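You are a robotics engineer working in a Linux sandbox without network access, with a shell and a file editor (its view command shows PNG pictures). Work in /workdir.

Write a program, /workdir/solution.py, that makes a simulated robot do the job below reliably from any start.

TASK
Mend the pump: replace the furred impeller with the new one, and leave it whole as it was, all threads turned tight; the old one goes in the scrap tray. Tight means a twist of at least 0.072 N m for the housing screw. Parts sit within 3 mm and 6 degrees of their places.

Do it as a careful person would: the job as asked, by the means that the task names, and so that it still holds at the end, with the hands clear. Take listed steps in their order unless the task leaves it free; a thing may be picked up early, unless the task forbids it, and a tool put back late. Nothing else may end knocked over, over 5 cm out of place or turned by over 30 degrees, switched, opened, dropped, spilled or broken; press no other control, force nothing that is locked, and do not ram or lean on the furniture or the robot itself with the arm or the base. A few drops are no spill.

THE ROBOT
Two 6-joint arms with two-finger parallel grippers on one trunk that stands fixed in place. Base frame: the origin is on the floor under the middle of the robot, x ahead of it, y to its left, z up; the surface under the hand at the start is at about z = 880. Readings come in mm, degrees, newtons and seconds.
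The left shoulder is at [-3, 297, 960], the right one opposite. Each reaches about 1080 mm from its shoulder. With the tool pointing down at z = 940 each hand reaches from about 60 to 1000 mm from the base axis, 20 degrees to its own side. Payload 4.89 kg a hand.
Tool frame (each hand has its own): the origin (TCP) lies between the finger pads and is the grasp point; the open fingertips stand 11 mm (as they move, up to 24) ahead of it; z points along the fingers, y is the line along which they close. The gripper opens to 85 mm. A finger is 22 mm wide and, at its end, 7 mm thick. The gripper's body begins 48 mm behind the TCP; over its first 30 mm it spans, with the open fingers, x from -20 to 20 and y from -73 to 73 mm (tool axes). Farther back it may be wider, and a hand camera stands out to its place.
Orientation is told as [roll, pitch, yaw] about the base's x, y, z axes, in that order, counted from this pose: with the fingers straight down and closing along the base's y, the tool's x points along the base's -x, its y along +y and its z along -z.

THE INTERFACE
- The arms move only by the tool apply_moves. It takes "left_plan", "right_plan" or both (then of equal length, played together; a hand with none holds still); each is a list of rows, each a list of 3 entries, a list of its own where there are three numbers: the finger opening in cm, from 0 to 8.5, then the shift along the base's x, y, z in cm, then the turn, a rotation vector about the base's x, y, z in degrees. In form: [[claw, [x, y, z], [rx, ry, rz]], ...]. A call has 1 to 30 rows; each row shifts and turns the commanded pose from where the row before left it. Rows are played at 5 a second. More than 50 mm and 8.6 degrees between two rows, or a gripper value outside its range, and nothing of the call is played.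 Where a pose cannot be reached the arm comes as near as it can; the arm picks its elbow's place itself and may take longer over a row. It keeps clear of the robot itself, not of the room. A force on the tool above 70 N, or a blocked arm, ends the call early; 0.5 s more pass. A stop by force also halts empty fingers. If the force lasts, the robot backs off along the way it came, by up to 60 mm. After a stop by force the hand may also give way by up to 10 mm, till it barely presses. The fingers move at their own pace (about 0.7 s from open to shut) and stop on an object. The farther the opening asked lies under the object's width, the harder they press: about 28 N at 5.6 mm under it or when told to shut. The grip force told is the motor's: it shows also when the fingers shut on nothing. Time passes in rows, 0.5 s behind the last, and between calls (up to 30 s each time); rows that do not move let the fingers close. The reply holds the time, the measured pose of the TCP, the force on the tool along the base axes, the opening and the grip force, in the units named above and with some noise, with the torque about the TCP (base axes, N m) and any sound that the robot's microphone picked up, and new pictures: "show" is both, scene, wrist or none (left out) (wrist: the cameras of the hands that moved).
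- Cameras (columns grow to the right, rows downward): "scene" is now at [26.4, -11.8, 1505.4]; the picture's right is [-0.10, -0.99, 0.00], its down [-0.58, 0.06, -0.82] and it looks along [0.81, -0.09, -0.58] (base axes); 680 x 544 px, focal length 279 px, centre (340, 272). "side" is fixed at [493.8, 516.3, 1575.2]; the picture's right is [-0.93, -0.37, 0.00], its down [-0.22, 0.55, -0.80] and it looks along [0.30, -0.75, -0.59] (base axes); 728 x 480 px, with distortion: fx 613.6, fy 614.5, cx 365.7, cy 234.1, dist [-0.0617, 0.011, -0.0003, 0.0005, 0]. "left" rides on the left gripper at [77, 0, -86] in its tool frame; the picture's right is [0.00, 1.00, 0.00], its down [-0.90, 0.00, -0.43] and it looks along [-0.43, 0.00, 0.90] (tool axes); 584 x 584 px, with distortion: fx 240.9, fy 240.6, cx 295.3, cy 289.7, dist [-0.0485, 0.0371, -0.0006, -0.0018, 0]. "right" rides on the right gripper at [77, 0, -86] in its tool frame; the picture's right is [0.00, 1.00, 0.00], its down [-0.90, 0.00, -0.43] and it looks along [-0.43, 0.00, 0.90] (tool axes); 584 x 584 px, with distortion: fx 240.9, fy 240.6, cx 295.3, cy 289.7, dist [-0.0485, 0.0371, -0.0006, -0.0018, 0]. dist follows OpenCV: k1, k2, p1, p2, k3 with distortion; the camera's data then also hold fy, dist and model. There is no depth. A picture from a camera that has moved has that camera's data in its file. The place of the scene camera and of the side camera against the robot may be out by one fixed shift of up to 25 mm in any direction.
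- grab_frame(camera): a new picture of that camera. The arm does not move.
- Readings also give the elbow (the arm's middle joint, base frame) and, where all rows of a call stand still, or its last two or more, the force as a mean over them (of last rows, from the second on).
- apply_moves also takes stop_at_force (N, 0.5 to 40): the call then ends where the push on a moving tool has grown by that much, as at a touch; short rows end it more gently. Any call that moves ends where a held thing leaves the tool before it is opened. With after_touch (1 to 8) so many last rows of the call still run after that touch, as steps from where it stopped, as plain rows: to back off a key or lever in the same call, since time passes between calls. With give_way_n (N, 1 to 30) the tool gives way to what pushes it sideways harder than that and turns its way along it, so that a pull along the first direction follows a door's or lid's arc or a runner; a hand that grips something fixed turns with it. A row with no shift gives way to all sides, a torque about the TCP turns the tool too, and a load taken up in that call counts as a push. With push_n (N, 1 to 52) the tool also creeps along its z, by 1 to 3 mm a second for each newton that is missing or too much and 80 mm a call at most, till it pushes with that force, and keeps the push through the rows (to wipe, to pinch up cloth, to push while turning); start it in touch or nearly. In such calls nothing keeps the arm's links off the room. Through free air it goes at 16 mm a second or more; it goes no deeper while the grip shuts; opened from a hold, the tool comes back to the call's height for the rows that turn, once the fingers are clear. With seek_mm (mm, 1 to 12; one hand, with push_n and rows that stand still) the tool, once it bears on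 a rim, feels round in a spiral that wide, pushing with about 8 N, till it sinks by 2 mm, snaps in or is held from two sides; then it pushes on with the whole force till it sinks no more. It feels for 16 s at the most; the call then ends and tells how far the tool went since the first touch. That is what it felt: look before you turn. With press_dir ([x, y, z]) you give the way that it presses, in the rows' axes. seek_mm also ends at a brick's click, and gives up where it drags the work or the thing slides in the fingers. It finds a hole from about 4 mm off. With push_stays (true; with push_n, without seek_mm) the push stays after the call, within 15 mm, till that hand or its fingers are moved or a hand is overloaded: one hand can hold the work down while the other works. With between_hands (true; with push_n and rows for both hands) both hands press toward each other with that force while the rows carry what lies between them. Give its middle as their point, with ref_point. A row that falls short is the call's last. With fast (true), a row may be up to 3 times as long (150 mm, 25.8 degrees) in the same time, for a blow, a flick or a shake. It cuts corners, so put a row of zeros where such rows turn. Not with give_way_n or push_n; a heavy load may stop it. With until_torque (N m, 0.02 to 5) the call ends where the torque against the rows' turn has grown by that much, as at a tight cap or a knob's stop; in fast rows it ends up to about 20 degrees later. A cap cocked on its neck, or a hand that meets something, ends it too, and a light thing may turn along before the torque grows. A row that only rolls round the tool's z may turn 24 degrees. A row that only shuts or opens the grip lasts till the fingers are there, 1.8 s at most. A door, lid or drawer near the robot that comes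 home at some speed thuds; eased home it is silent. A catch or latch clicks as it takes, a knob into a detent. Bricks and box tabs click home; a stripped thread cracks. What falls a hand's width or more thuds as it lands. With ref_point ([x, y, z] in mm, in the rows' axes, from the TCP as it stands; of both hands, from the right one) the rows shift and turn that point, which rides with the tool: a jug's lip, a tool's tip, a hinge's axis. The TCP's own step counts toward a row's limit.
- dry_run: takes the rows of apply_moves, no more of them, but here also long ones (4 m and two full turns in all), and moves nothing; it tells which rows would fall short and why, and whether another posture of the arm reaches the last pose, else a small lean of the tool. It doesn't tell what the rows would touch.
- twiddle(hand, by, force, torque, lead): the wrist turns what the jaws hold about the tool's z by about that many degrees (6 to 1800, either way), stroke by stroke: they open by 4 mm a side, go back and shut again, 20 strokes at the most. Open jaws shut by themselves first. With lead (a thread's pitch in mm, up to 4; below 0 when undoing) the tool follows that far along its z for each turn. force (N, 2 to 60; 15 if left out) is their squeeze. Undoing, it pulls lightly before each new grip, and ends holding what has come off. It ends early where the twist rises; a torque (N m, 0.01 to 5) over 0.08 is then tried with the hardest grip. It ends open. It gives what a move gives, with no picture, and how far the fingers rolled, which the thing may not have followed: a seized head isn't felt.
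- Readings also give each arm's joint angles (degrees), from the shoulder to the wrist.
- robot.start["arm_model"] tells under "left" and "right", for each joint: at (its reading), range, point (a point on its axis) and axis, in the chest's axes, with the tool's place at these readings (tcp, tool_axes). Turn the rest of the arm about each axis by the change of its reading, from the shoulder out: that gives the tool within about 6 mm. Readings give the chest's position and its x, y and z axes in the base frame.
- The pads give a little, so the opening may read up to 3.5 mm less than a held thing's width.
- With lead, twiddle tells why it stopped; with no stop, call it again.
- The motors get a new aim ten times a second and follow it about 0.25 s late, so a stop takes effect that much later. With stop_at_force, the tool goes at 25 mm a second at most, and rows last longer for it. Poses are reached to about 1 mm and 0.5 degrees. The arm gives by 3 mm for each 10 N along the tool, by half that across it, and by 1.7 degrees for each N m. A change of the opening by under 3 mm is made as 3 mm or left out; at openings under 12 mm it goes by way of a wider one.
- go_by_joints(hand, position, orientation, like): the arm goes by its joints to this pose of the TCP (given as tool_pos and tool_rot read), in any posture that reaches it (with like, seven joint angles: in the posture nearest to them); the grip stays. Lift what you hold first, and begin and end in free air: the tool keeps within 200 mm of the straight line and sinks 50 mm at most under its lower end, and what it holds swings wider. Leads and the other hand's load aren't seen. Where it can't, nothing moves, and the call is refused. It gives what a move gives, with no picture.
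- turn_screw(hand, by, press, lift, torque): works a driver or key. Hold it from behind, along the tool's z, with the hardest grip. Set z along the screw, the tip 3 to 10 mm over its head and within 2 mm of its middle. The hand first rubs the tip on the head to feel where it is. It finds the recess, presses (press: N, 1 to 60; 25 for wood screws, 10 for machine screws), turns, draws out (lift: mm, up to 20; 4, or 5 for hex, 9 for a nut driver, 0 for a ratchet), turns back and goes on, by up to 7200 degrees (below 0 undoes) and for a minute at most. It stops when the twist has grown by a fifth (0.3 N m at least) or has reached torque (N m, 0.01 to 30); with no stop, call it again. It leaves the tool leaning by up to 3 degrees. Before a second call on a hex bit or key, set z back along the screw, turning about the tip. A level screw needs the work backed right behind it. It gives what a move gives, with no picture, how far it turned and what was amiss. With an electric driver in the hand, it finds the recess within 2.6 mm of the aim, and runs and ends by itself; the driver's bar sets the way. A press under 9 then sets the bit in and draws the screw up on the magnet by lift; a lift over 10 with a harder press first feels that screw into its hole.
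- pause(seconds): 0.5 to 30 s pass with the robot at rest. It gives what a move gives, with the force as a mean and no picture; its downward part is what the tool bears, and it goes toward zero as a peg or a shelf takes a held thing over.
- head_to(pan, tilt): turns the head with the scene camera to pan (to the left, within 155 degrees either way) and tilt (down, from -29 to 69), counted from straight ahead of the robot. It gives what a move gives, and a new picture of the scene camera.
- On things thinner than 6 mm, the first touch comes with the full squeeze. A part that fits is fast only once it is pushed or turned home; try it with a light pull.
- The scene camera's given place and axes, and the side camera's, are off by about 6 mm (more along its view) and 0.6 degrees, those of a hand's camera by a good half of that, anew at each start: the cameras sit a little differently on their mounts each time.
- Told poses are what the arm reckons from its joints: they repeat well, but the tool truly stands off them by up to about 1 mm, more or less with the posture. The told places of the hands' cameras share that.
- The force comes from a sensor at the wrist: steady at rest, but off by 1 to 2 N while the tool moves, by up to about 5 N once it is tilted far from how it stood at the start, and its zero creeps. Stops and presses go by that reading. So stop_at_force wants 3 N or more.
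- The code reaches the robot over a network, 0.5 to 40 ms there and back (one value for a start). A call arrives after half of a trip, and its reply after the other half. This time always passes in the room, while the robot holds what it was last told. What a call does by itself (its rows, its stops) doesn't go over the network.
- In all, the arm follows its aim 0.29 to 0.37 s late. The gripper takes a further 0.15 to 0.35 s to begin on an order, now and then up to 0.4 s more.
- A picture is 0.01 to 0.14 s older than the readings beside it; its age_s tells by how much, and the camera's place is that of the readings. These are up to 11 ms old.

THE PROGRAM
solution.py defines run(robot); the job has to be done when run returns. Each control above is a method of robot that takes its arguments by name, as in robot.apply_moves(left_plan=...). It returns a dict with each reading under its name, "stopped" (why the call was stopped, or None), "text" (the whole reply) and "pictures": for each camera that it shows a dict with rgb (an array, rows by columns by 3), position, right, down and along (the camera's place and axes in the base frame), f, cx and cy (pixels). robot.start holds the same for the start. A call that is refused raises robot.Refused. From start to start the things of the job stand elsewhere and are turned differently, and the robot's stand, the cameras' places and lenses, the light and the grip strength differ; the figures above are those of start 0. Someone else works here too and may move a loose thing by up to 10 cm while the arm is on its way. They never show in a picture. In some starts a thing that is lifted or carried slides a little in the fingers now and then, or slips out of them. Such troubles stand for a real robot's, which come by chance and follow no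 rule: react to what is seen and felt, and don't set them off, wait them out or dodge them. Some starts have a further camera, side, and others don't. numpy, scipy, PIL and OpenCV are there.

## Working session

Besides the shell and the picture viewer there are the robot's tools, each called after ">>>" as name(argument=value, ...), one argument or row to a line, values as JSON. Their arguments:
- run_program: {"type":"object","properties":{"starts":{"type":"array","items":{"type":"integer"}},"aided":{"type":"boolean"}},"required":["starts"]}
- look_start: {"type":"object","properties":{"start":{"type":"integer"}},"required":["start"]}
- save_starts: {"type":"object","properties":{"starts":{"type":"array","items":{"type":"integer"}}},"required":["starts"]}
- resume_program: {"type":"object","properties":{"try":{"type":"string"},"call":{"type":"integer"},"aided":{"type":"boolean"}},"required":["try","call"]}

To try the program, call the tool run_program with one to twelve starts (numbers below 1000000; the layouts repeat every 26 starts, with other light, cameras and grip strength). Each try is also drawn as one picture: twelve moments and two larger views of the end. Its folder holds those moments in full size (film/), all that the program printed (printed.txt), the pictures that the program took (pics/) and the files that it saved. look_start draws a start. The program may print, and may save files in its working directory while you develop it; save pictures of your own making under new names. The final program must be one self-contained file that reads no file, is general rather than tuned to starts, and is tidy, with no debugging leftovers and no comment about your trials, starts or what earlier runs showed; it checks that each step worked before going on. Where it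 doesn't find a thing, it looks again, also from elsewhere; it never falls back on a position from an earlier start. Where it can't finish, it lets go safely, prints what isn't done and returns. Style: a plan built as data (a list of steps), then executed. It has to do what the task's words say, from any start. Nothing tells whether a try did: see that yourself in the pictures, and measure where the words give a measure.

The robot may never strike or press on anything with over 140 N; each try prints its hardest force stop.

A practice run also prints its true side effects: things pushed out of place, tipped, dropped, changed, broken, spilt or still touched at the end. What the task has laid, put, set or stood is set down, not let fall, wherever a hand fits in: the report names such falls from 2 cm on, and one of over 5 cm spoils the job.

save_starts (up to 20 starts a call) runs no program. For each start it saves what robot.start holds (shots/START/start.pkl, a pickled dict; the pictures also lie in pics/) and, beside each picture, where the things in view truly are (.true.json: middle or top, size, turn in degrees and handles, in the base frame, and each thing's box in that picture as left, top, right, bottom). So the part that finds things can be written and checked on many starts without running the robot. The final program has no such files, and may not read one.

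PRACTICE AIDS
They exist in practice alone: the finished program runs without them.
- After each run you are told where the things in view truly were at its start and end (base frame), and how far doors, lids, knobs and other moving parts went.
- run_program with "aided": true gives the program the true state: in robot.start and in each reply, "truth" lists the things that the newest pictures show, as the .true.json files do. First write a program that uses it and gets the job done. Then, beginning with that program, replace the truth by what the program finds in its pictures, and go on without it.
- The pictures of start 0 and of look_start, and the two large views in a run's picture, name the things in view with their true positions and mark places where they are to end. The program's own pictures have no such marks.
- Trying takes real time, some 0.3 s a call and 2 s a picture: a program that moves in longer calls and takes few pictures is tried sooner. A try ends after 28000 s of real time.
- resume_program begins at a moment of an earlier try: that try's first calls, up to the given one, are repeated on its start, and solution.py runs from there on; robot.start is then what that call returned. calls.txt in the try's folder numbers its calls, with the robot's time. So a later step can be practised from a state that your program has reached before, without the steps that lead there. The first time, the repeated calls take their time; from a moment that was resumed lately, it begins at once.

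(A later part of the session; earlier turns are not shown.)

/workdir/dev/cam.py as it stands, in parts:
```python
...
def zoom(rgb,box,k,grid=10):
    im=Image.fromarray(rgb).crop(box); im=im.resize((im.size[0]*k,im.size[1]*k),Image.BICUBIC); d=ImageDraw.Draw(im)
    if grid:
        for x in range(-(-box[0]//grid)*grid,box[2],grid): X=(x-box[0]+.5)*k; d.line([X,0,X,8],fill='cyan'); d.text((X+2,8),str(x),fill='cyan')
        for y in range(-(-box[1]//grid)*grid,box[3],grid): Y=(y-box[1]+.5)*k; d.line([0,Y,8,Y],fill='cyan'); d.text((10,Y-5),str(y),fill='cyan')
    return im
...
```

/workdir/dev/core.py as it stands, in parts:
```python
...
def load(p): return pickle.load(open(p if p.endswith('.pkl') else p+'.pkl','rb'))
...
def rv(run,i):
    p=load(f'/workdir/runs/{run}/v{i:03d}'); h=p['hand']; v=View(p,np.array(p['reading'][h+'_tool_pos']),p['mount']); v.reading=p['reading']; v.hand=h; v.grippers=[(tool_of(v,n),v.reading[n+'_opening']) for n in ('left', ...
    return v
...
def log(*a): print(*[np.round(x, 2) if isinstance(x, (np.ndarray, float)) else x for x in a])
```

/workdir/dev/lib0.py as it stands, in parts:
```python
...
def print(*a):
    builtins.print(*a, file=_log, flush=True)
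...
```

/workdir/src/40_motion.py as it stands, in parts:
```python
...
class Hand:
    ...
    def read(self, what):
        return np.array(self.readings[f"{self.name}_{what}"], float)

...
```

```bash
cd /workdir && cat dev/t55.py && cat dev/e_land.py && python3 dev/t55.py 044 | cut -c1-220 | head -130
```

```text
import glob,pickle,sys,numpy as np
np.set_printoptions(suppress=True,linewidth=200,precision=1)
for f in sorted(glob.glob(f'/workdir/runs/{sys.argv[1]}_start*/rec.pkl')):
    R=pickle.load(open(f,'rb')); print(f.split('/')[-2],len(R))
    P=np.round(np.array(R[0]['home'])/5)*5
    def s(q): 
        return ' '.join('(%2.0f %2.0f %2.0f y%4.0f t%2.0f)'%(c[0]-P[0],c[1]-P[1]-48*np.sign(c[1]-P[1]),c[2]-962,y,t) for c,y,t in q)
    for r in R:
        bad=any(c[2]!=962 or t>5 for c,y,t in r['dn'][0])
        t0=r['trace'][0]; t1=r['trace'][-1]
        print(' ',r['recipe'],'%5.1f %5.1f %5.1f'%(t0[0],t0[1],t0[3]),'up',s(r['up'][0]),'dn',s(r['dn'][0]),'h%.1f F%4.1f %4.1f %4.1f'%(t1[2],*t1[5:]),'BAD' if bad else '')
def S(job):
    def get(o): return sorted([(t['centre'], t['yaw'], t.get('tilt')) for t in o.get('truth') or [] if t['name'] == 'housing screw'], key=lambda q: -q[0][1])
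    o = job.readings; s = get(o)
    if len(s) < 2:
        o = job.robot.grab_frame(camera='scene'); s2 = get(o)
        if len(s2) > len(s): s = s2
    h = [(t['centre'], t['yaw'], t.get('tilt'), t['foot_top_z']) for t in o.get('truth') or [] if t['name'] == 'pump housing']
    return s, h
def run(robot):
    job = Job(robot)
    full = job.plan
    job.plan = lambda: full()[:6]
    execute(robot, job)
    job.stow_driver()
    hand, part = job.main, job.housing
    far = job.locate(part, hand)
    held = job.choose_grip(part, job.pump)
    over = hand.arm.drawn_in((part.pose @ held.inverse()).shifted(part.pose.R[:, 2] * 40))
    job.confirm(part, [far, hand.look(*job.way_over(hand, over), claw=part.claw)])
    home = part.pose
    seat = home @ held.inverse()
    hand.settle(seat.shifted(Z * 25), pace=15); hand.settle(seat, pace=4)
    hand.grip(part.width); hand.take_up(part, part.pose)
    rng = np.random.default_rng(int(abs(robot.start['left_tool_pos'][0] * 10 + robot.start['right_tool_pos'][1] * 100)))
    log('HOME', home.p, home.yaw)
    rec = []
    global save
    keep = save
    for cycle in range(70):
        save = keep if cycle < 6 else (lambda h: None)
        view = hand.look((home @ hand.held.inverse()).shifted(Z * 13.5), pace=3)
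        seen, share = hand.sight_load(view, (0, 0, 0))
        if share > 0.4: hand.held = seen
        up = S(job)
        recipe = rng.choice(list('abd'))
        scale = rng.choice([0, 0.7])
        off = vec(*(rng.normal(size=2) * scale), 0, 0, 0, rng.normal() * scale)
        seat = home.nudged(off) @ hand.held.inverse()
        hand.settle(seat.shifted(Z * 13.5), pace=SLOW)
        f0 = hand.force; trace = []
        def note():
            q = home.inverse() @ hand.pose @ hand.held
            trace.append((*np.round(q.p, 2).tolist(), round(q.yaw, 2), round(q.tilt, 2), *np.round(hand.force - f0, 1).tolist()))
        note()
        if recipe == 'a': hand.move(seat.shifted(Z * 1.5), pace=2.5, show='wrist')
        if recipe == 'b': hand.play([(-12 * Z, np.zeros(3)), STILL], show='wrist')
        if recipe == 'd':
            hand.move(seat.shifted(Z * 8), pace=2.5); note()
            for k in range(3):
                hand.play([(-0.4 * Z, np.zeros(3))] * 4); note()
            hand.move(seat.shifted(Z * 1.5), pace=2.5, show='wrist')
        note()
        dn = S(job)
        bad = [q for q in dn[0] if q[0][2] != 962 or q[2] > 5]
        if bad: keep(hand)
        rec.append(dict(recipe=str(recipe), scale=float(scale), off=off.tolist(), up=up, dn=dn, trace=trace, share=float(share), home=home.p.tolist(), pic=_n[0]))
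        pickle.dump(rec, open('rec.pkl', 'wb'))
        log(cycle, recipe, off[[0, 1, 5]], 'up', up[0], 'dn', dn[0], trace[-1], 'BAD' if bad else '')
        if not any(abs(q[0][0] - home.p[0]) < 4 and q[0][2] > 960 for q in dn[0] + up[0]): break
044_start300 10
  b   0.7   0.0  -0.0 up ( 0  0  8 y 129 t 0) ( 0  0  8 y 128 t 0) dn ( 0  0  0 y  74 t 0) ( 0  0  0 y 128 t 0) h2.0 F 0.2  0.5  0.0 
  a  -0.4  -0.5  -0.5 up ( 0  2 10 y  73 t 1) (-1  0  8 y 126 t 1) dn ( 0  1  0 y  78 t 0) ( 0  1  0 y 127 t 0) h2.3 F 0.0 -0.1  1.1 
  a   0.0   1.1   0.7 up ( 0  2  9 y  78 t 1) ( 0  0  8 y 126 t 1) dn ( 0  1  0 y  76 t 0) ( 0  1  0 y 128 t 0) h1.8 F-0.6  0.1 -0.2 
  b   0.6  -0.1  -0.1 up (-1  2  9 y  76 t 1) (-1  0  8 y 124 t 1) dn ( 1  0  0 y  72 t 0) ( 3 -64 -69 y  42 t78) h1.8 F 0.8  0.4  0.2 BAD
  d  -0.4  -0.8   0.4 up ( 0  0  9 y  72 t 0) ( 3 -64 -69 y  42 t78) dn ( 1  1  2 y  72 t 4) ( 3 -64 -69 y  42 t78) h5.0 F-1.1  0.6  6.6 BAD
  a  -0.6   0.2  -0.2 up ( 0  0 10 y  68 t 0) ( 3 -64 -69 y  42 t78) dn ( 0  0  0 y  68 t 0) ( 3 -64 -69 y  42 t78) h0.8 F-0.6  1.0  0.0 BAD
  d  -0.1  -0.3  -0.0 up ( 0  0  8 y  68 t 0) ( 3 -64 -69 y  42 t78) dn ( 1  0  0 y  67 t 0) ( 3 -64 -69 y  42 t78) h1.3 F-0.3  0.0 -0.3 BAD
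  d  -0.8  -0.6  -0.1 up ( 1  0  8 y  67 t 0) ( 3 -64 -69 y  42 t78) dn ( 1  0  0 y  68 t 0) ( 3 -64 -69 y  42 t78) h1.1 F 0.2 -0.1  0.2 BAD
  b  -0.1  -0.1   0.3 up ( 0  1  8 y  67 t 0) ( 3 -64 -69 y  42 t78) dn ( 1  0  0 y  68 t 0) ( 3 -64 -69 y  42 t78) h1.9 F 0.0 -0.3 -0.3 BAD
  b  -0.1  -0.2  -0.1 up ( 1  0  9 y  68 t 1) ( 3 -64 -69 y  42 t78) dn ( 1  0  0 y 135 t 0) ( 3 -64 -69 y  42 t78) h1.7 F 0.4 -0.4 -0.1 BAD
044_start302 1
  a   0.0   0.4   0.0 up ( 0 -1  7 y 135 t 0) ( 0 -1  8 y 128 t 0) dn ( 0 -1  0 y 134 t 0) ( 0 -1  0 y 127 t 0) h1.3 F 0.3  0.5  0.0 
044_start305 2
  b   0.2  -1.3   1.2 up ( 1  0  8 y 171 t 0) ( 0  0  8 y 169 t 0) dn ( 0  0  0 y 180 t 0) ( 0  0  0 y 167 t 0) h1.1 F-1.6  1.2 -1.2 
  b   0.4   0.3  -0.2 up ( 0  1  8 y 179 t 1) (-1  0  9 y 167 t 1) dn ( 0  0  0 y 164 t 0) ( 2  1  1 y 176 t28) h1.6 F-0.3 -0.6 -0.2 BAD
044_start306 16
  d  -0.3   0.0  -0.7 up ( 0 -1  9 y 172 t 0) ( 1 -1  9 y 166 t 0) dn ( 0  0  0 y 170 t 0) ( 1  0  0 y 158 t 0) h1.4 F-0.1 -0.1  0.4 
  a  -0.8  -0.5   0.2 up ( 1  0  9 y 170 t 0) ( 0 -1  9 y 158 t 0) dn ( 0  0  0 y 165 t 0) ( 0  0  0 y 158 t 0) h2.0 F-1.4 -2.5  0.3 
  b  -0.5   0.2   0.3 up (-1  0  8 y 166 t 1) ( 0 -2  9 y 158 t 1) dn ( 0 -1  0 y 166 t 0) ( 1 -1  0 y 146 t 0) h2.0 F 0.2 -0.3 -0.2 
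  d   0.2  -0.0   0.0 up ( 0  0  8 y 167 t 0) ( 1 -2  8 y 146 t 0) dn ( 0 -1  0 y 114 t 0) ( 1 -1  0 y 143 t 0) h1.9 F 0.3 -0.2  1.0 
  b   0.2  -0.3   0.1 up (-1 -1  8 y 115 t 1) ( 1 -1  9 y 144 t 1) dn ( 0  0  0 y 114 t 0) ( 1  0  0 y 143 t 0) h1.3 F-0.1  0.5  0.4 
  b  -0.2  -0.4   0.1 up (-1 -1  8 y 115 t 1) ( 1 -1  9 y 143 t 1) dn ( 0  0  0 y  94 t 0) ( 1  0  0 y 141 t 0) h1.4 F-0.4 -0.2  0.9 
  d   0.3   0.1   0.2 up ( 0  0  9 y  94 t 0) ( 0  0  9 y 140 t 0) dn ( 0  0  0 y 132 t 0) ( 1  0  0 y 148 t 0) h1.7 F-0.3 -0.7  0.9 
  b  -1.1   0.2   0.9 up (-1  0  9 y 132 t 1) ( 0 -1 10 y 148 t 1) dn ( 0  0  0 y 133 t 0) ( 1  0  0 y 148 t 0) h2.1 F-0.3  0.1  1.0 
  b  -0.3   1.2   0.2 up (-1  0  8 y 133 t 0) ( 0 -1  8 y 148 t 0) dn ( 0 -1  0 y 128 t 0) ( 1 -1  0 y 150 t 0) h2.0 F 0.4 -0.8  1.0 
  a  -0.3  -0.4   0.7 up ( 0  0  8 y 128 t 1) ( 1 -2  9 y 150 t 1) dn ( 1 -1  0 y 138 t 0) ( 1 -1  0 y 149 t 0) h2.0 F-0.2  0.4  0.2 
  a  -0.3  -0.3   0.1 up ( 0  0  8 y 138 t 0) ( 0 -1  9 y 149 t 0) dn ( 0  0  0 y 141 t 0) ( 0  0  0 y 146 t 0) h1.8 F 0.5  0.1  0.9 
  d   0.0  -0.5  -0.1 up ( 0  0  9 y 141 t 0) ( 1 -1  9 y 146 t 0) dn ( 1 -1  0 y 141 t 0) ( 0 -1  0 y 144 t 0) h2.3 F 0.1 -0.4  0.4 
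  b   0.5  -0.8  -0.0 up ( 0  0  8 y 141 t 1) ( 0  0  8 y 144 t 1) dn ( 1 -1  0 y 141 t 0) ( 0 -1  0 y 144 t 0) h1.5 F-0.1 -0.4  0.1 
  a  -0.4   1.3   0.1 up ( 0  0  7 y 143 t 1) ( 0 -1  8 y 144 t 1) dn ( 0  0  0 y 154 t 0) ( 0  0  0 y 177 t 0) h1.8 F-0.8  0.7  1.2 
  a  -0.5   0.5   0.1 up ( 1  0  8 y 155 t 0) ( 0  0  8 y 178 t 0) dn ( 0 -1  0 y 155 t 0) ( 0 -1  0 y-179 t 0) h1.9 F 2.3 -0.9  0.6 
  d   0.5  -0.8  -0.4 up ( 0  0  8 y 156 t 0) ( 1 -1  8 y-179 t 0) dn ( 0 -1  0 y 168 t 0) ( 0 -1  0 y-159 t 0) h1.9 F-0.6 -0.8  0.8 
044_start307 9
  d  -0.3   0.1   0.2 up ( 0  0  8 y 172 t 0) ( 0  0  8 y 169 t 0) dn ( 0  0  0 y-164 t 0) ( 0  0  0 y 170 t 0) h1.9 F-1.4 -0.6  0.2 
  d   0.6   0.5   0.1 up (-1  0  9 y-165 t 0) ( 0 -1  9 y 170 t 0) dn ( 0  0  0 y-165 t 0) ( 1  0  0 y 149 t 0) h2.1 F 0.4  0.2  0.2 
  d  -0.1  -0.9  -0.8 up ( 0  0  8 y-164 t 0) ( 0 -1  8 y 149 t 0) dn ( 0  0  0 y-163 t 0) ( 0  0  0 y-161 t 0) h1.4 F-1.0 -0.7  0.1 
  d   0.6  -0.6  -0.3 up ( 0  0  9 y-163 t 1) ( 1 -1  8 y-160 t 1) dn ( 0  0  0 y 151 t 0) ( 1  0  0 y-144 t 0) h1.1 F 0.4  0.6  0.1 
  d  -0.1   0.9   0.1 up (-1  0  8 y 151 t 0) ( 0  0  8 y-143 t 0) dn (-1  0  0 y 177 t 0) (25 -27 -69 y -74 t78) h1.7 F 0.0  0.4  0.2 BAD
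  a   0.2   0.1  -0.0 up (-1  0  9 y 177 t 0) (25 -27 -69 y -74 t78) dn ( 0  0  0 y 161 t 0) (25 -27 -69 y -74 t78) h1.5 F 2.4 -0.2  0.2 BAD
  a  -0.4  -0.2  -1.1 up (-1  0  8 y 161 t 1) (25 -27 -69 y -74 t78) dn ( 0  0  0 y 160 t 0) (25 -27 -69 y -74 t78) h0.6 F-1.3 -0.7 -0.6 BAD
  b  -0.3   0.2   0.1 up ( 0  0  8 y 161 t 0) (25 -27 -69 y -74 t78) dn ( 0 -1  0 y 161 t 0) (25 -27 -69 y -74 t78) h1.8 F 0.3 -0.1  0.5 BAD
  d  -1.2   0.6  -0.4 up ( 0  0  8 y 161 t 0) (25 -27 -69 y -74 t78) dn ( 0 -1  0 y 161 t 0) (25 -27 -69 y -74 t78) h1.1 F 0.0 -0.1  0.0 BAD
044_start308 4
  a  -0.4  -0.2   0.4 up ( 0 -1  8 y 141 t 1) ( 0 -1  9 y 133 t 1) dn ( 0  0  0 y 140 t 0) ( 0  0  0 y 132 t 0) h1.6 F-0.3  0.1  0.7 
  b  -1.6   0.4  -1.0 up ( 0  0  9 y 140 t 0) ( 0  0  9 y 132 t 0) dn ( 0 -1  0 y 140 t 0) ( 0 -1  0 y 131 t 0) h1.2 F 0.1  0.2 -0.1 
  b   0.1  -0.3  -0.3 up ( 0 -1  9 y 140 t 0) ( 1 -2 10 y 131 t 0) dn ( 1 -1  0 y 139 t 0) ( 0 -1  0 y 131 t 0) h1.6 F 0.2  0.4  0.9 
  b   0.4   0.2  -0.0 up ( 0 -1  9 y 139 t 1) ( 0 -1  8 y 131 t 1) dn ( 1 -1  1 y 108 t21) ( 0  0  0 y -68 t 0) h1.7 F 0.5  0.2 -0.3 BAD
044_start309 13
  b   1.1  -1.2   0.0 up ( 0 -1  8 y 167 t 0) ( 0  0  8 y 163 t 0) dn ( 0  0  0 y 148 t 0) ( 0  0  0 y 163 t 0) h1.5 F-0.6  0.1 -0.1 
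  d  -0.2   0.1   0.2 up (-1  0  9 y 149 t 1) ( 0  0  9 y 164 t 1) dn ( 0  0  0 y 175 t 0) ( 1  0  0 y 156 t 0) h0.9 F-0.3 -0.8 -0.2 
  b  -0.4   0.1   0.1 up (-1  1  9 y 175 t 0) ( 0  0  8 y 156 t 0) dn ( 0  0  0 y 174 t 0) ( 1  0  0 y 155 t 0) h1.9 F 0.6 -0.1  0.5 
  a   0.2   0.6   0.1 up (-1  0  9 y 175 t 0) ( 1 -1 10 y 156 t 0) dn (-5  3  2 y 176 t 1) ( 0  0  0 y 176 t 0) h3.0 F-0.7 -2.1  4.7 BAD
  d  -0.3  -0.1  -0.0 up (-6  3 10 y 179 t 0) ( 0  0  9 y 176 t 0) dn (-6  0  2 y 140 t 0) ( 1  0  0 y -53 t 0) h2.2 F 0.0 -3.3  5.0 BAD
  d   0.2  -0.2  -0.0 up (-6 -1 10 y 140 t 3) ( 0  0  9 y -53 t 0) dn ( 0  0  0 y 176 t 0) ( 0  0  0 y -62 t 0) h1.2 F 0.5  0.0  0.2 
  d  -0.6  -0.3   0.1 up (-1  1  8 y 177 t 0) ( 0  0  8 y -61 t 0) dn ( 1 -1  0 y 145 t 0) ( 1 -1  0 y-106 t 0) h1.2 F 0.1 -0.2  0.5 
  d  -0.1  -0.3  -0.5 up ( 0  0  9 y 146 t 0) ( 0 -1  9 y-106 t 0) dn ( 0  0  0 y 145 t 0) ( 1  0  0 y-119 t 0) h1.5 F-0.3 -0.1  0.3 
  d  -0.6   0.6  -0.2 up ( 0  1  8 y 145 t 1) ( 1  0  8 y-119 t 1) dn ( 0  0  0 y 143 t 0) ( 1 -1  1 y-154 t21) h1.7 F-0.6 -0.4 -0.4 BAD
  b  -0.7   0.4   0.5 up ( 0  0  8 y 143 t 0) ( 0 -1  8 y-151 t 0) dn ( 1 -1  0 y 152 t 0) ( 0 -1  0 y-149 t 0) h2.2 F 0.8  0.2  1.3 
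  d  -0.9  -0.2  -0.1 up ( 1  0  9 y 152 t 0) ( 1 -1  9 y-149 t 0) dn ( 1  0  0 y 127 t 0) ( 0  0  0 y-149 t 0) h1.5 F 0.0 -0.3  0.3 
  b  -0.0  -0.8   0.1 up ( 1  1  9 y 127 t 0) ( 0  1  9 y-149 t 0) dn ( 0  0  0 y 127 t 0) ( 1  0  0 y-149 t 0) h1.8 F-0.1  1.9 -0.2 
  a   0.7   0.7  -0.1 up ( 1  0  9 y 127 t 0) ( 0 -1  9 y-149 t 0) dn ( 0  0  0 y 127 t 0) ( 0  0  0 y-149 t 0) h1.5 F 1.5  0.3  0.5 
044_start310 8
  a   0.1   0.2   0.4 up ( 0 -1  8 y 163 t 0) ( 0 -1  8 y 158 t 0) dn ( 0 -1  0 y 165 t 0) ( 1 -1  0 y 166 t 0) h2.3 F-0.3 -1.3  2.1 
  a   0.6   0.4  -0.0 up ( 1  0  9 y 164 t 0) ( 1 -1 10 y 165 t 0) dn ( 0 -1  0 y 158 t 0) ( 1 -1  0 y 165 t 0) h1.6 F 0.8  0.4  0.4 
  b  -0.1   0.2   0.3 up ( 0 -1  8 y 158 t 1) ( 1 -1  9 y 166 t 1) dn ( 1 -1  0 y 169 t 0) ( 1 -1  0 y 165 t 0) h1.2 F 0.9 -1.2 -0.7 
  b   0.7   2.5  -0.4 up ( 1  0  9 y 168 t 0) ( 0  0  9 y 165 t 0) dn ( 2  2  6 y 168 t 2) ( 1  2  6 y 164 t 2) h10.3 F-3.9  1.5 15.5 BAD
  a   0.8   0.3   0.0 up ( 2 -1  9 y 168 t 1) ( 1 -1  9 y 165 t 1) dn ( 1 -1  0 y 167 t 0) ( 1 -1  0 y 165 t 0) h1.5 F 0.2 -0.1  0.1 
  d  -0.2   0.3   0.1 up ( 0  0  8 y 168 t 0) ( 0 -1  8 y 165 t 0) dn ( 1  0  0 y 172 t 0) ( 1  0  0 y 156 t 0) h1.4 F 0.7 -0.2  0.7 
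  d  -0.3  -0.6  -0.2 up ( 1 -1  8 y 172 t 0) ( 1 -1  8 y 157 t 0) dn ( 1 -1  0 y 172 t 0) ( 1 -1  0 y 156 t 0) h1.9 F 0.1  0.1  0.4 
  a  -0.8   0.1   0.5 up ( 1  0  9 y 172 t 0) ( 0 -2  8 y 156 t 0) dn ( 1 -1  0 y 172 t 0) ( 1 -1  0 y 150 t 0) h1.7 F-1.2  0.5  1.3 
044_start311 14
  b   0.6  -0.3  -0.4 up ( 0  0  8 y 154 t 0) ( 0  0  8 y 132 t 0) dn ( 0  0  0 y 154 t 0) ( 0  0  0 y 131 t 0) h2.0 F-1.2  0.1  0.9 
  a   0.1  -0.2  -0.1 up ( 0  1  9 y 153 t 1) (-1  0  8 y 131 t 1) dn ( 0  0  0 y 154 t 0) ( 0  0  0 y 132 t 0) h2.4 F-1.0  0.8  0.2 
  b  -0.1  -1.0   0.6 up ( 1  0  8 y 154 t 1) ( 0  0  8 y 132 t 1) dn ( 1 -2  0 y 147 t21) ( 0  0  0 y 118 t 0) h1.2 F-0.1  0.1 -0.2 BAD
  d   0.2  -0.2  -0.1 up ( 1  1  8 y 144 t 0) ( 0  1  8 y 117 t 0) dn ( 0 -1  0 y 152 t 0) ( 0 -1  0 y 131 t 0) h2.4 F-0.7  0.3  2.2 
  a  -0.4   0.1   0.3 up ( 0  0  7 y 152 t 1) (-1 -1  6 y 131 t 1) dn ( 0 -1  0 y 145 t 0) (-1 -1  1 y  -4 t23) h1.6 F-0.9  0.6  1.4 BAD
  a   0.2  -0.1  -0.3 up ( 1  0  8 y 145 t 0) ( 0  1  8 y  -8 t 0) dn ( 0 -1  0 y 150 t 0) ( 0 -1  0 y  -7 t 0) h1.5 F 0.5  0.4  0.0 
  a   0.4  -0.3   0.1 up ( 0  0  8 y 150 t 1) (-1 -1  7 y  -8 t 1) dn ( 0  0  0 y 144 t 0) (-1  0  0 y -23 t 0) h1.4 F-0.6 -0.3  0.7 
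  a  -0.8  -0.2  -0.5 up ( 0  0  8 y 143 t 0) (-1 -1  7 y -22 t 0) dn ( 0  0  0 y 144 t 0) (-1  0  0 y -21 t 0) h1.4 F 0.9  0.2  1.1 
  d   0.7   0.2  -0.2 up ( 0  0  8 y 144 t 0) ( 0  0  8 y -21 t 0) dn ( 0 -1  0 y 141 t 0) ( 0 -1  0 y -21 t 0) h1.6 F-0.3 -0.1  0.3 
  a  -1.0  -0.1   0.7 up ( 0  0  8 y 141 t 0) (-1  0  8 y -21 t 0) dn ( 0 -1  0 y 113 t 0) ( 0 -1  0 y -33 t 0) h1.3 F-0.4 -0.8  0.6 
  b   0.2   0.8   0.1 up ( 0  0  7 y 113 t 0) ( 0 -1  8 y -33 t 0) dn ( 0 -1  0 y 114 t 0) ( 0 -1  0 y -33 t 0) h1.5 F 0.2 -0.9 -0.2 
  a  -0.1  -0.1  -0.6 up ( 0 -1  8 y 109 t 0) ( 0 -2  8 y -37 t 0) dn ( 0 -1  0 y 108 t 0) ( 0 -1  0 y -38 t 0) h2.0 F-0.3 -0.1  1.5 
  b  -0.8  -0.1  -0.3 up ( 0  0  8 y 109 t 0) ( 1 -1  8 y -37 t 0) dn ( 2  1  1 y-151 t29) ( 1 -2  1 y -10 t29) h1.4 F 0.0  0.4  0.3 BAD
  b   0.3  -0.7  -0.1 up ( 8  3  8 y-150 t 2) ( 5 -5  8 y   4 t 0) dn (15  3  2 y-149 t 1) (11 -6  2 y   5 t 1) h3.7 F-0.7  0.2  5.8 BAD
```

```bash
cd /workdir && cat dev/dbg.py dev/core.py dev/mk.sh dev/ed.py
```

```text
import builtins, pickle
np.set_printoptions(suppress=True, linewidth=200)
_log = open('log.txt', 'w')
def log(*a):
    builtins.print(*[np.round(x, 2) if isinstance(x, (np.ndarray, float)) else x for x in a], file=_log, flush=True)
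def st(h, tag=''):
    l = h.readings; n = h.name
    log(tag, 't', l['t'], n, l[n + '_tool_pos'], l[n + '_tool_rot'], 'F', l[n + '_wrist_force'], 'T', l[n + '_wrist_torque'], 'op', l[n + '_opening'], l[n + '_grip_force'], 'J', l[n + '_joint angles'][3], l[n + '_joint angles'][6], l.get('stopped') or '')
_n = [0]
def save(h, tag=None):
    _n[0] += 1
    d = dict(h.readings['pictures'][h.name]); d['reading'] = {k: v for k, v in h.readings.items() if k not in ('pictures', 'arm_model', 'text')}
    d['hand'] = h.name; d['mount'] = h.mount.copy()
    log('  pic', _n[0], h.name)
    pickle.dump(d, open(f'{tag or "v%03d" % _n[0]}.pkl', 'wb'))
def tr(o, *names):
    for t in o.get('truth') or []:
        if any(n in t['name'] for n in names): log('    T', t['name'], t.get('centre'), t.get('yaw'), t.get('tilt'), t.get('foot_top_z'))
def truth(o, name): return [x for x in o['truth'] if x['name'] == name]
def extra(o):
    keys = ('left_', 'right_', 'chest', 'head', 't:')
    log('    X', ' | '.join(l for l in o['text'].split('\n') if not l.startswith(keys)))
def dump(job, tag='state'):
    things = {id(v): k for k, v in job.__dict__.items() if isinstance(v, Thing)}
    def enc(v):
        if isinstance(v, Hand): return ('attr', v.name)
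        if isinstance(v, Thing): return ('attr', things[id(v)])
        if isinstance(v, Pose): return ('pose', v.p.tolist(), v.R.tolist())
        if isinstance(v, np.ndarray): return ('arr', v.tolist())
        if isinstance(v, dict): return ('dict', {k: enc(x) for k, x in v.items()})
        if isinstance(v, list): return ('list', [enc(x) for x in v])
        if isinstance(v, np.floating): return ('raw', float(v))
        return ('raw', v)
    d = {k: enc(v) for k, v in job.__dict__.items() if k not in ('robot', 'readings', 'left', 'right', 'overview') and not isinstance(v, Thing)}
    d['_things'] = {k: enc(getattr(job, k).pose) for k in things.values()}
    d['_hands'] = {h.name: {k: enc(v) for k, v in h.__dict__.items() if k not in ('robot', 'readings', 'arm', 'name')} for h in (job.left, job.right)}
    d['_start'] = {k: job.readings[k] for k in ('arm_model', 'chest position', 'chest axes')}
    d['_t'] = job.readings['t']
    open(tag + '.txt', 'w').write(repr(d))
def restore(robot, d):
    class R: pass
    r = R(); r.start = dict(d['_start']); r.start.update({k: v for k, v in robot.pause(seconds=0.5).items() if k not in d['_start']})
    job = Job(r); job.robot = job.left.robot = job.right.robot = robot
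    def dec(v):
        if v[0] == 'attr': return getattr(job, v[1])
        if v[0] == 'pose': return Pose(v[1], np.array(v[2]))
        if v[0] == 'arr': return np.array(v[1])
        if v[0] == 'dict': return {k: dec(x) for k, x in v[1].items()}
        if v[0] == 'list': return [dec(x) for x in v[1]]
        return v[1]
    for k, v in d.items():
        if k[0] != '_': setattr(job, k, dec(v))
    for k, v in d['_things'].items(): getattr(job, k).pose = dec(v)
    for n, attrs in d['_hands'].items():
        for k, v in attrs.items(): setattr(getattr(job, n), k, dec(v))
    return job
import glob, pickle, os
from PIL import Image, ImageDraw
for _f in sorted(glob.glob('/workdir/src/*.py')): exec(compile(open(_f).read(), _f, 'exec'))
from cam import zoom, mont
def load(p): return pickle.load(open(p if p.endswith('.pkl') else p+'.pkl','rb'))
def overlay(view, items, k=3, box=None, reach=1.5):
    """items: (shape, pose)"""
    allp=[]; data=[]
    for shape,pose in items:
        seen=view.pose.inverse()@pose; s=view.past_grippers(shape,pose)(seen.inverse().p)
        px,n=in_picture(view,seen,s); g,_,f=find_edges(view,seen,s,reach); data.append((px,g,f)); allp.append(px[view.inside(px)])
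    if box is None:
        a=np.vstack(allp); lo=np.maximum(a.min(0)-12,0).astype(int); hi=np.minimum(a.max(0)+12,view.rgb.shape[1::-1]).astype(int); box=(*lo,*hi)
    if k>20: k=max(1,int(k/max(box[2]-box[0],box[3]-box[1])))
    im=np.array(zoom(view.rgb,box,k,0))
    for px,g,f in data:
        for a,b,c in zip(px,g,f):
            q=np.int32((a-box[:2]+.5)*k*16)
            cv2.circle(im,tuple(q),20,(0,255,0) if c and norm(a-b)<.8 else (255,0,255),-1,cv2.LINE_AA,4)
    return im
def hv(path,h,mount=np.zeros(6)):
    p=load(path); return View(p,np.array(p['reading'][h+'_tool_pos']),mount)
def sv(s,h,mount=np.zeros(6)):
    d=load(f'/workdir/shots/{s}/start'); return View(d['pictures'][h],np.array(d[h+'_tool_pos']) if h in('left','right') else None,mount)
def rv(run,i):
    p=load(f'/workdir/runs/{run}/v{i:03d}'); h=p['hand']; v=View(p,np.array(p['reading'][h+'_tool_pos']),p['mount']); v.reading=p['reading']; v.hand=h; v.grippers=[(tool_of(v,n),v.reading[n+'_opening']) for n in ('left','right')]
    return v
def tool_of(v,h):
    r=v.reading; return Pose(r[h+'_tool_pos'],Rotation.from_euler('xyz',r[h+'_tool_rot'],degrees=True).as_matrix()@DOWN)
np.set_printoptions(suppress=True,linewidth=200)
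def log(*a): print(*[np.round(x, 2) if isinstance(x, (np.ndarray, float)) else x for x in a])
#!/bin/bash
# builds an experiment: library + debug helpers + stdin
cd /workdir; cat src/[1-8]*.py dev/dbg.py - > solution.py; python3 -c "import ast;ast.parse(open('solution.py').read())"; date
def sub(path, pairs):
    path='/workdir/src/'+path
    s=open(path).read()
    for a,b in pairs:
        assert s.count(a)==1, (path, s.count(a), a)
        s=s.replace(a,b)
    open(path,'w').write(s)
def between(path, a, b, new):
    path='/workdir/src/'+path
    s=open(path).read(); i=s.index(a); j=s.index(b,i) if b else len(s)
    open(path,'w').write(s[:i]+new+s[j:])
```

```bash
cd /workdir && grep -n "STEP fit the housing" -A75 runs/040_start209/log.txt | cut -c1-200 | grep -v "fit housing\|  pic" | head -70; python3 - <<'E'
import pickle
for s,i in ((307,4),(300,3),(309,3),(309,4),(309,5),(309,8),(311,4)):
    r=pickle.load(open(f'/workdir/runs/044_start{s}/rec.pkl','rb'))[i]
    print(s,i,r['recipe'],r['pic'],r['up'],r['dn'])
    for t in r['trace']: print('    ',t)
E
```

```text
257:STEP fit the housing t 543.4
260-grip for housing 5 0 8.0
264-grip t 559.2 left [656.6, 85.2, 964.0] [-0.2, -5.0, -29.1] F [0.3, 0.8, 0.2] T [-0.04, -0.04, 0.04] op 31.5 43.1 J 85.9 -11.4 
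266-      in hand housing jump 0.51 [-0.07  0.    0.1 ] [0.28 0.   0.07] -0.16 pad 0.07 0.7
267-      reckoned [ 795.61   29.85 1020.78]
268-      ease 0 [-0.05 -0.62 13.2 ] [ 0.8 -0.1 -0.7] [-0.02  0.12  0.  ]
269-      ease 0 [-0.05 -0.62 12.9 ] [ 0.6  0.1 -0.7] [-0.04  0.09  0.01]
270-      ease 0 [-0.05  0.58 11.8 ] [ 0.8  0.2 -0.6] [-0.05  0.12 -0.01]
271-      ease 0 [ 0.15 -0.22 11.  ] [ 0.8  0.2 -0.5] [-0.04  0.13 -0.01]
272-      ease 0 [-0.35 -0.12 10.5 ] [ 0.5  0.2 -0.6] [-0.03  0.08 -0.01]
273-      ease 0 [-0.35 -0.32  9.4 ] [ 1.2  0.3 -0.6] [-0.04  0.19 -0.02]
274-      ease 0 [-0.35 -0.32  9.4 ] [ 1.1  0.3 -0.7] [-0.05  0.18 -0.02]
275-      ease 0 [-0.55  0.68  8.  ] [ 0.2 -0.8  0.1] [-0.21  0.1  -0.05]
276-      ease 0 [0.15 0.28 7.9 ] [-1.  -0.5  0.6] [-0.1   0.26 -0.04]
277-      ease 0 [0.05 0.38 6.6 ] [-0.1  0.  -0.3] [-0.1   0.08 -0.03]
278-      ease 0 [0.05 0.38 6.5 ] [-0.3  0.1 -0.2] [-0.09  0.12 -0.04]
279-      ease 0 [ 0.15 -1.02  4.9 ] [ 0.2 -1.9  1.8] [-0.22 -0.12  0.03]
280-      ease 1 [0.15 0.08 6.7 ] [-0.2 -2.1 -0.2] [-0.21  0.03  0.09]
281-      ease 1 [-0.35  0.48  5.7 ] [ 0.4 -0.6  0.1] [-0.15  0.03  0.09]
282-      ease 1 [-0.35  0.38  5.2 ] [ 0.3 -0.2  2.1] [-0.1   0.08  0.12]
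283-      ease 2 [-0.35 -0.42  6.4 ] [0.5 0.5 0.6] [-0.11  0.12  0.26]
284-      ease 2 [-0.45 -0.42  5.9 ] [0.6 0.7 2. ] [-0.1   0.1   0.25]
285-      ease 3 [0.45 0.08 6.4 ] [-1.8 -1.1 -0.1] [-0.29  0.33  0.21]
286-      ease 3 [0.15 0.78 6.  ] [-2.2 -0.8  0.9] [-0.22  0.34  0.18]
287-      ease 3 [0.15 0.78 5.9 ] [-2.2 -0.7  0.7] [-0.24  0.34  0.19]
288-      ease 3 [0.35 0.38 5.3 ] [-2.1  0.3  3. ] [-0.18  0.4   0.18]
289-      ease 4 [-0.25  0.48  5.4 ] [1.8 0.8 0.9] [-0.13  0.04  0.13]
290-      ease 4 [-0.65 -0.42  3.8 ] [2.7 0.3 0.9] [-0.11 -0.03  0.15]
291-      ease 4 [-0.75 -0.22  3.8 ] [2.5 0.3 0.3] [-0.07 -0.05  0.16]
292-      ease 4 [-0.65 -0.42  3.  ] [1.4 0.5 1.3] [-0.12  0.04  0.18]
293-   STOP left 626.0 stopped in row 3 (left hand): the force on the tool changed by as much as was asked; the commanded pose now lies on the row's line, as far along as th
294-put t 626.0 left [793.7, 30.6, 1041.5] [0.2, -5.2, -28.2] F [1.0, 0.7, -1.2] T [-0.05, -0.01, 0.19] op 31.5 42.8 J 41.1 -9.6 stopped in row 3 (left hand): the force on the tool changed by as much 
295-      left [-0.15 -0.09  1.51]
299-SEAT housing [-0.35  0.41  1.12] -1.17 1.47 0.83
300-STEP tighten the first screw t 635.6
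302-      fit screwdriver [851.97 -42.98 907.59] 0.5 93.3 share 0.85 colour 1.0
304-      fit screwdriver [851.92 -42.87 907.24] 0.5 93.2 share 0.84 colour 1.0
305-grip t 653.7 right [852.7, -128.9, 914.4] [-0.1, -3.3, 90.7] F [-0.6, -0.9, 0.2] T [0.14, -0.08, 0.03] op 27.3 42.4 J 45.2 -80.6 
308-held right [-85.29   0.62  11.39] [119.21  -0.11  12.69] moved [ 0.19 -0.11  1.03] 0.68
309-closing -89.93
310-   STOP left 673.2 stopped in row 6 (left hand): the force on the tool changed by as much as was asked; the commanded pose now lies on the row's line, as far along as th
311-grip t 675.6 left [776.5, -79.1, 1058.1] [-44.9, -0.3, 0.4] F [0.9, 2.9, 1.7] T [-0.03, 0.12, 0.0] op 28.8 42.8 J 56.3 21.1 
312-taken [  0.09  -0.   -49.49] [  1.13   0.   155.01]
314-      in hand screwdriver jump 0.54 [-0.54 -0.    0.  ] [0.02 0.   0.  ] -0.0 pad 0.25 0.53
315-      pump [ 0.17 -1.03  0.  ] -0.95 0.8 tip [  1.13   0.   155.2 ]
317-      in hand screwdriver jump 0.71 [-0.71 -0.    0.  ] [-0.09  0.    0.  ] -0.0 pad 0.13 0.57
318-      pump [-0.04  0.11  0.  ] -0.36 0.64 tip [  1.13   0.   155.2 ]
319-   STOP left 693.7 stopped in row 6 (left hand): the force on the tool changed by as much as was asked; the commanded pose now lies on the row's line, as far along as th
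320-contact [ -0.27 -48.07  12.82]
321-  stroke 701.3 [-0.16  0.34 11.36] [-0.4  1.5  5.2] 0.03 28.8
323-      in hand screwdriver jump 0.83 [-0.83 -0.    0.  ] [-0.01  0.    0.  ] -0.0 pad 0.14 0.55
324-      pump [ 0.2  -0.26  0.  ] -0.25 0.61 tip [  0.29  -0.   155.2 ]
325-  stroke 712.4 [-0.72  0.19 10.87] [-0.6  1.6  5. ] 0.05 28.8
327-      in hand screwdriver jump 0.26 [-0.26 -0.    0.  ] [-0.04  0.    0.  ] 0.0 pad 0.04 0.58
328-      pump [-0.14  0.1   0.  ] -0.15 0.62 tip [  0.29  -0.   155.2 ]
329-  stroke 720.9 [-0.64  0.24 10.27] [-1.2  1.5  3.6] 0.06 28.8
331-      in hand screwdriver jump 0.37 [-0.37  0.    0.  ] [0.04 0.   0.  ] -0.0 pad 0.06 0.58
332-      pump [0.39 0.1  0.  ] -0.1 0.62 tip [  0.29  -0.   155.2 ]
307 4 d 43 ([([794.0, 28.0, 970.0], 151.0, 0), ([795.0, -68.0, 970.0], -143.0, 0)], [([785.0, -21.0, 1011.0], -88.0, 0, [969.0, 1053.0])]) ([([794.0, 28.0, 962.0], 177.0, 0), ([820.0, -95.0, 893.0], -74.0, 78)], [([786.0, -20.0, 1000.0], -89.0, 0, [958.0, 1042.0])])
     (-0.1, 0.89, 13.14, 0.15, 0.09, 0.0, 0.0, 0.0)
     (-0.51, -0.02, 8.13, -0.34, 0.45, -0.2, -0.5, -0.6)
     (-0.11, -0.22, 7.13, -0.34, 0.45, -0.5, -0.5, 0.5)
     (0.05, -0.06, 4.63, -0.35, 0.42, -0.6, -0.4, -0.8)
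     (-0.01, 0.08, 4.33, -0.34, 0.45, -0.6, -0.5, 0.9)
     (0.09, -0.02, 1.73, -0.34, 0.45, 0.0, 0.4, 0.2)
300 3 b 43 ([([794.0, 80.0, 971.0], 76.0, 1), ([794.0, -18.0, 970.0], 124.0, 1)], [([785.0, 31.0, 1012.0], -91.0, 1, [969.0, 1055.0])]) ([([796.0, 78.0, 962.0], 72.0, 0), ([798.0, -82.0, 893.0], 42.0, 78)], [([786.0, 30.0, 1000.0], -90.0, 0, [958.0, 1043.0])])
     (0.58, -0.15, 13.59, -0.05, 0.2, 0.0, 0.0, 0.0)
     (-0.39, -0.31, 1.8, -0.05, 0.21, 0.8, 0.4, 0.2)
309 3 a 40 ([([794.0, -22.0, 971.0], 175.0, 0), ([796.0, -119.0, 972.0], 156.0, 0)], [([786.0, -71.0, 1012.0], -88.0, 0, [970.0, 1055.0])]) ([([790.0, -19.0, 964.0], 176.0, 1), ([795.0, -118.0, 962.0], 176.0, 0)], [([786.0, -71.0, 1002.0], -89.0, 1, [959.0, 1044.0])])
     (0.23, 0.59, 13.57, 0.05, 0.3, 0.0, 0.0, 0.0)
     (0.69, -0.05, 2.97, -0.25, 0.24, -0.7, -2.1, 4.7)
309 4 d 42 ([([789.0, -19.0, 972.0], 179.0, 0), ([795.0, -118.0, 971.0], 176.0, 0)], [([785.0, -70.0, 1012.0], -88.0, 0, [970.0, 1055.0])]) ([([789.0, -22.0, 964.0], 140.0, 0), ([796.0, -118.0, 962.0], -53.0, 0)], [([786.0, -70.0, 1000.0], -89.0, 1, [958.0, 1043.0])])
     (-0.33, -0.07, 13.54, -0.0, 0.1, 0.0, 0.0, 0.0)
     (-0.15, 0.15, 10.04, -0.2, 0.24, -0.5, -1.2, 4.7)
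     (-0.21, 0.2, 9.94, -0.2, 0.33, -1.0, -0.5, 6.4)
     (-0.08, -0.11, 4.64, -0.2, 0.02, 1.5, -0.6, -0.3)
     (0.02, -0.01, 3.54, -0.1, 0.02, 0.5, -1.4, 1.7)
     (0.17, -0.05, 2.24, -0.2, 0.1, 0.0, -3.3, 5.0)
309 5 d 43 ([([789.0, -23.0, 972.0], 140.0, 3), ([795.0, -118.0, 971.0], -53.0, 0)], [([786.0, -70.0, 1012.0], -89.0, 0, [969.0, 1054.0])]) ([([795.0, -22.0, 962.0], 176.0, 0), ([795.0, -118.0, 962.0], -62.0, 0)], [([786.0, -70.0, 999.0], -90.0, 0, [957.0, 1042.0])])
     (0.24, -0.18, 13.76, -0.0, 0.24, 0.0, 0.0, 0.0)
     (0.2, 0.53, 7.96, -0.0, 0.21, -0.2, -0.3, 0.5)
     (-0.0, 0.23, 5.96, -0.0, 0.21, -0.2, -0.2, 0.5)
     (0.4, 0.23, 4.46, -0.0, 0.21, 0.1, -0.3, -0.5)
     (0.3, 0.13, 3.36, -0.0, 0.21, 0.1, -0.2, -0.1)
     (0.04, 0.18, 1.16, -0.0, 0.3, 0.5, 0.0, 0.2)
309 8 d 44 ([([795.0, -21.0, 970.0], 145.0, 1), ([796.0, -118.0, 970.0], -119.0, 1)], [([787.0, -69.0, 1011.0], -90.0, 1, [968.0, 1054.0])]) ([([795.0, -22.0, 962.0], 143.0, 0), ([796.0, -119.0, 963.0], -154.0, 21)], [([786.0, -69.0, 999.0], -90.0, 1, [956.0, 1042.0])])
     (-0.61, 0.56, 13.49, -0.17, 0.26, 0.0, 0.0, 0.0)
     (0.21, 0.04, 7.8, 0.31, 0.4, 0.1, -1.7, -0.1)
     (0.65, -0.02, 6.71, 0.21, 0.38, 0.1, -1.1, 0.5)
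     (0.4, 0.53, 5.31, 0.21, 0.33, 0.0, -1.2, -0.2)
     (0.25, 0.48, 3.71, 0.32, 0.24, -0.4, -0.7, -0.1)
     (0.25, 0.68, 1.71, 0.32, 0.24, -0.6, -0.4, -0.4)
311 4 a 41 ([([745.0, 128.0, 969.0], 152.0, 1), ([744.0, 31.0, 968.0], 131.0, 1)], [([737.0, 79.0, 1010.0], -91.0, 1, [966.0, 1054.0])]) ([([745.0, 127.0, 962.0], 145.0, 0), ([744.0, 31.0, 963.0], -4.0, 23)], [([736.0, 80.0, 1000.0], -91.0, 1, [957.0, 1042.0])])
     (-0.38, 0.05, 13.92, 0.27, 0.27, 0.0, 0.0, 0.0)
     (0.22, 0.02, 1.63, -0.03, 0.31, -0.9, 0.6, 1.4)
```

```bash
cd /workdir && for s in 200 201 202 203 204 205 206 207 208 209; do grep -B4 "SEAT housing" runs/040_start$s/log.txt | grep "pic" | tr '\n' ' '; echo $s; done; cat > dev/t60.py <<'E'
import sys; sys.path.insert(0,'/workdir/dev')
from core import *
import re
ims=[]
for s in (200,203,205,209):
    L=open(f'/workdir/runs/040_start{s}/log.txt').read().split('\n')
    i=[k for k,l in enumerate(L) if 'SEAT housing' in l][0]
    pics=[int(l.split()[1]) for l in L[i-4:i] if '  pic' in l]
    for p in pics:
        v=rv(f'040_start{s}',p)
        ims.append(np.array(zoom(v.rgb,(180,130,410,360),2,0)))
cv2.imwrite('/tmp/a.png',np.vstack([np.hstack(ims[0::2]),np.hstack(ims[1::2])])[...,::-1])
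E
python3 dev/t60.py
```

```text
  pic 63 left   pic 64 left 200
  pic 69 right   pic 70 right 201
  pic 74 right   pic 75 right 202
  pic 65 right   pic 66 right 203
  pic 63 left   pic 64 left 204
  pic 67 right   pic 68 right 205
  pic 64 right   pic 65 right 206
  pic 63 left   pic 64 left 207
  pic 64 right   pic 65 right 208
  pic 63 left   pic 64 left 209
```

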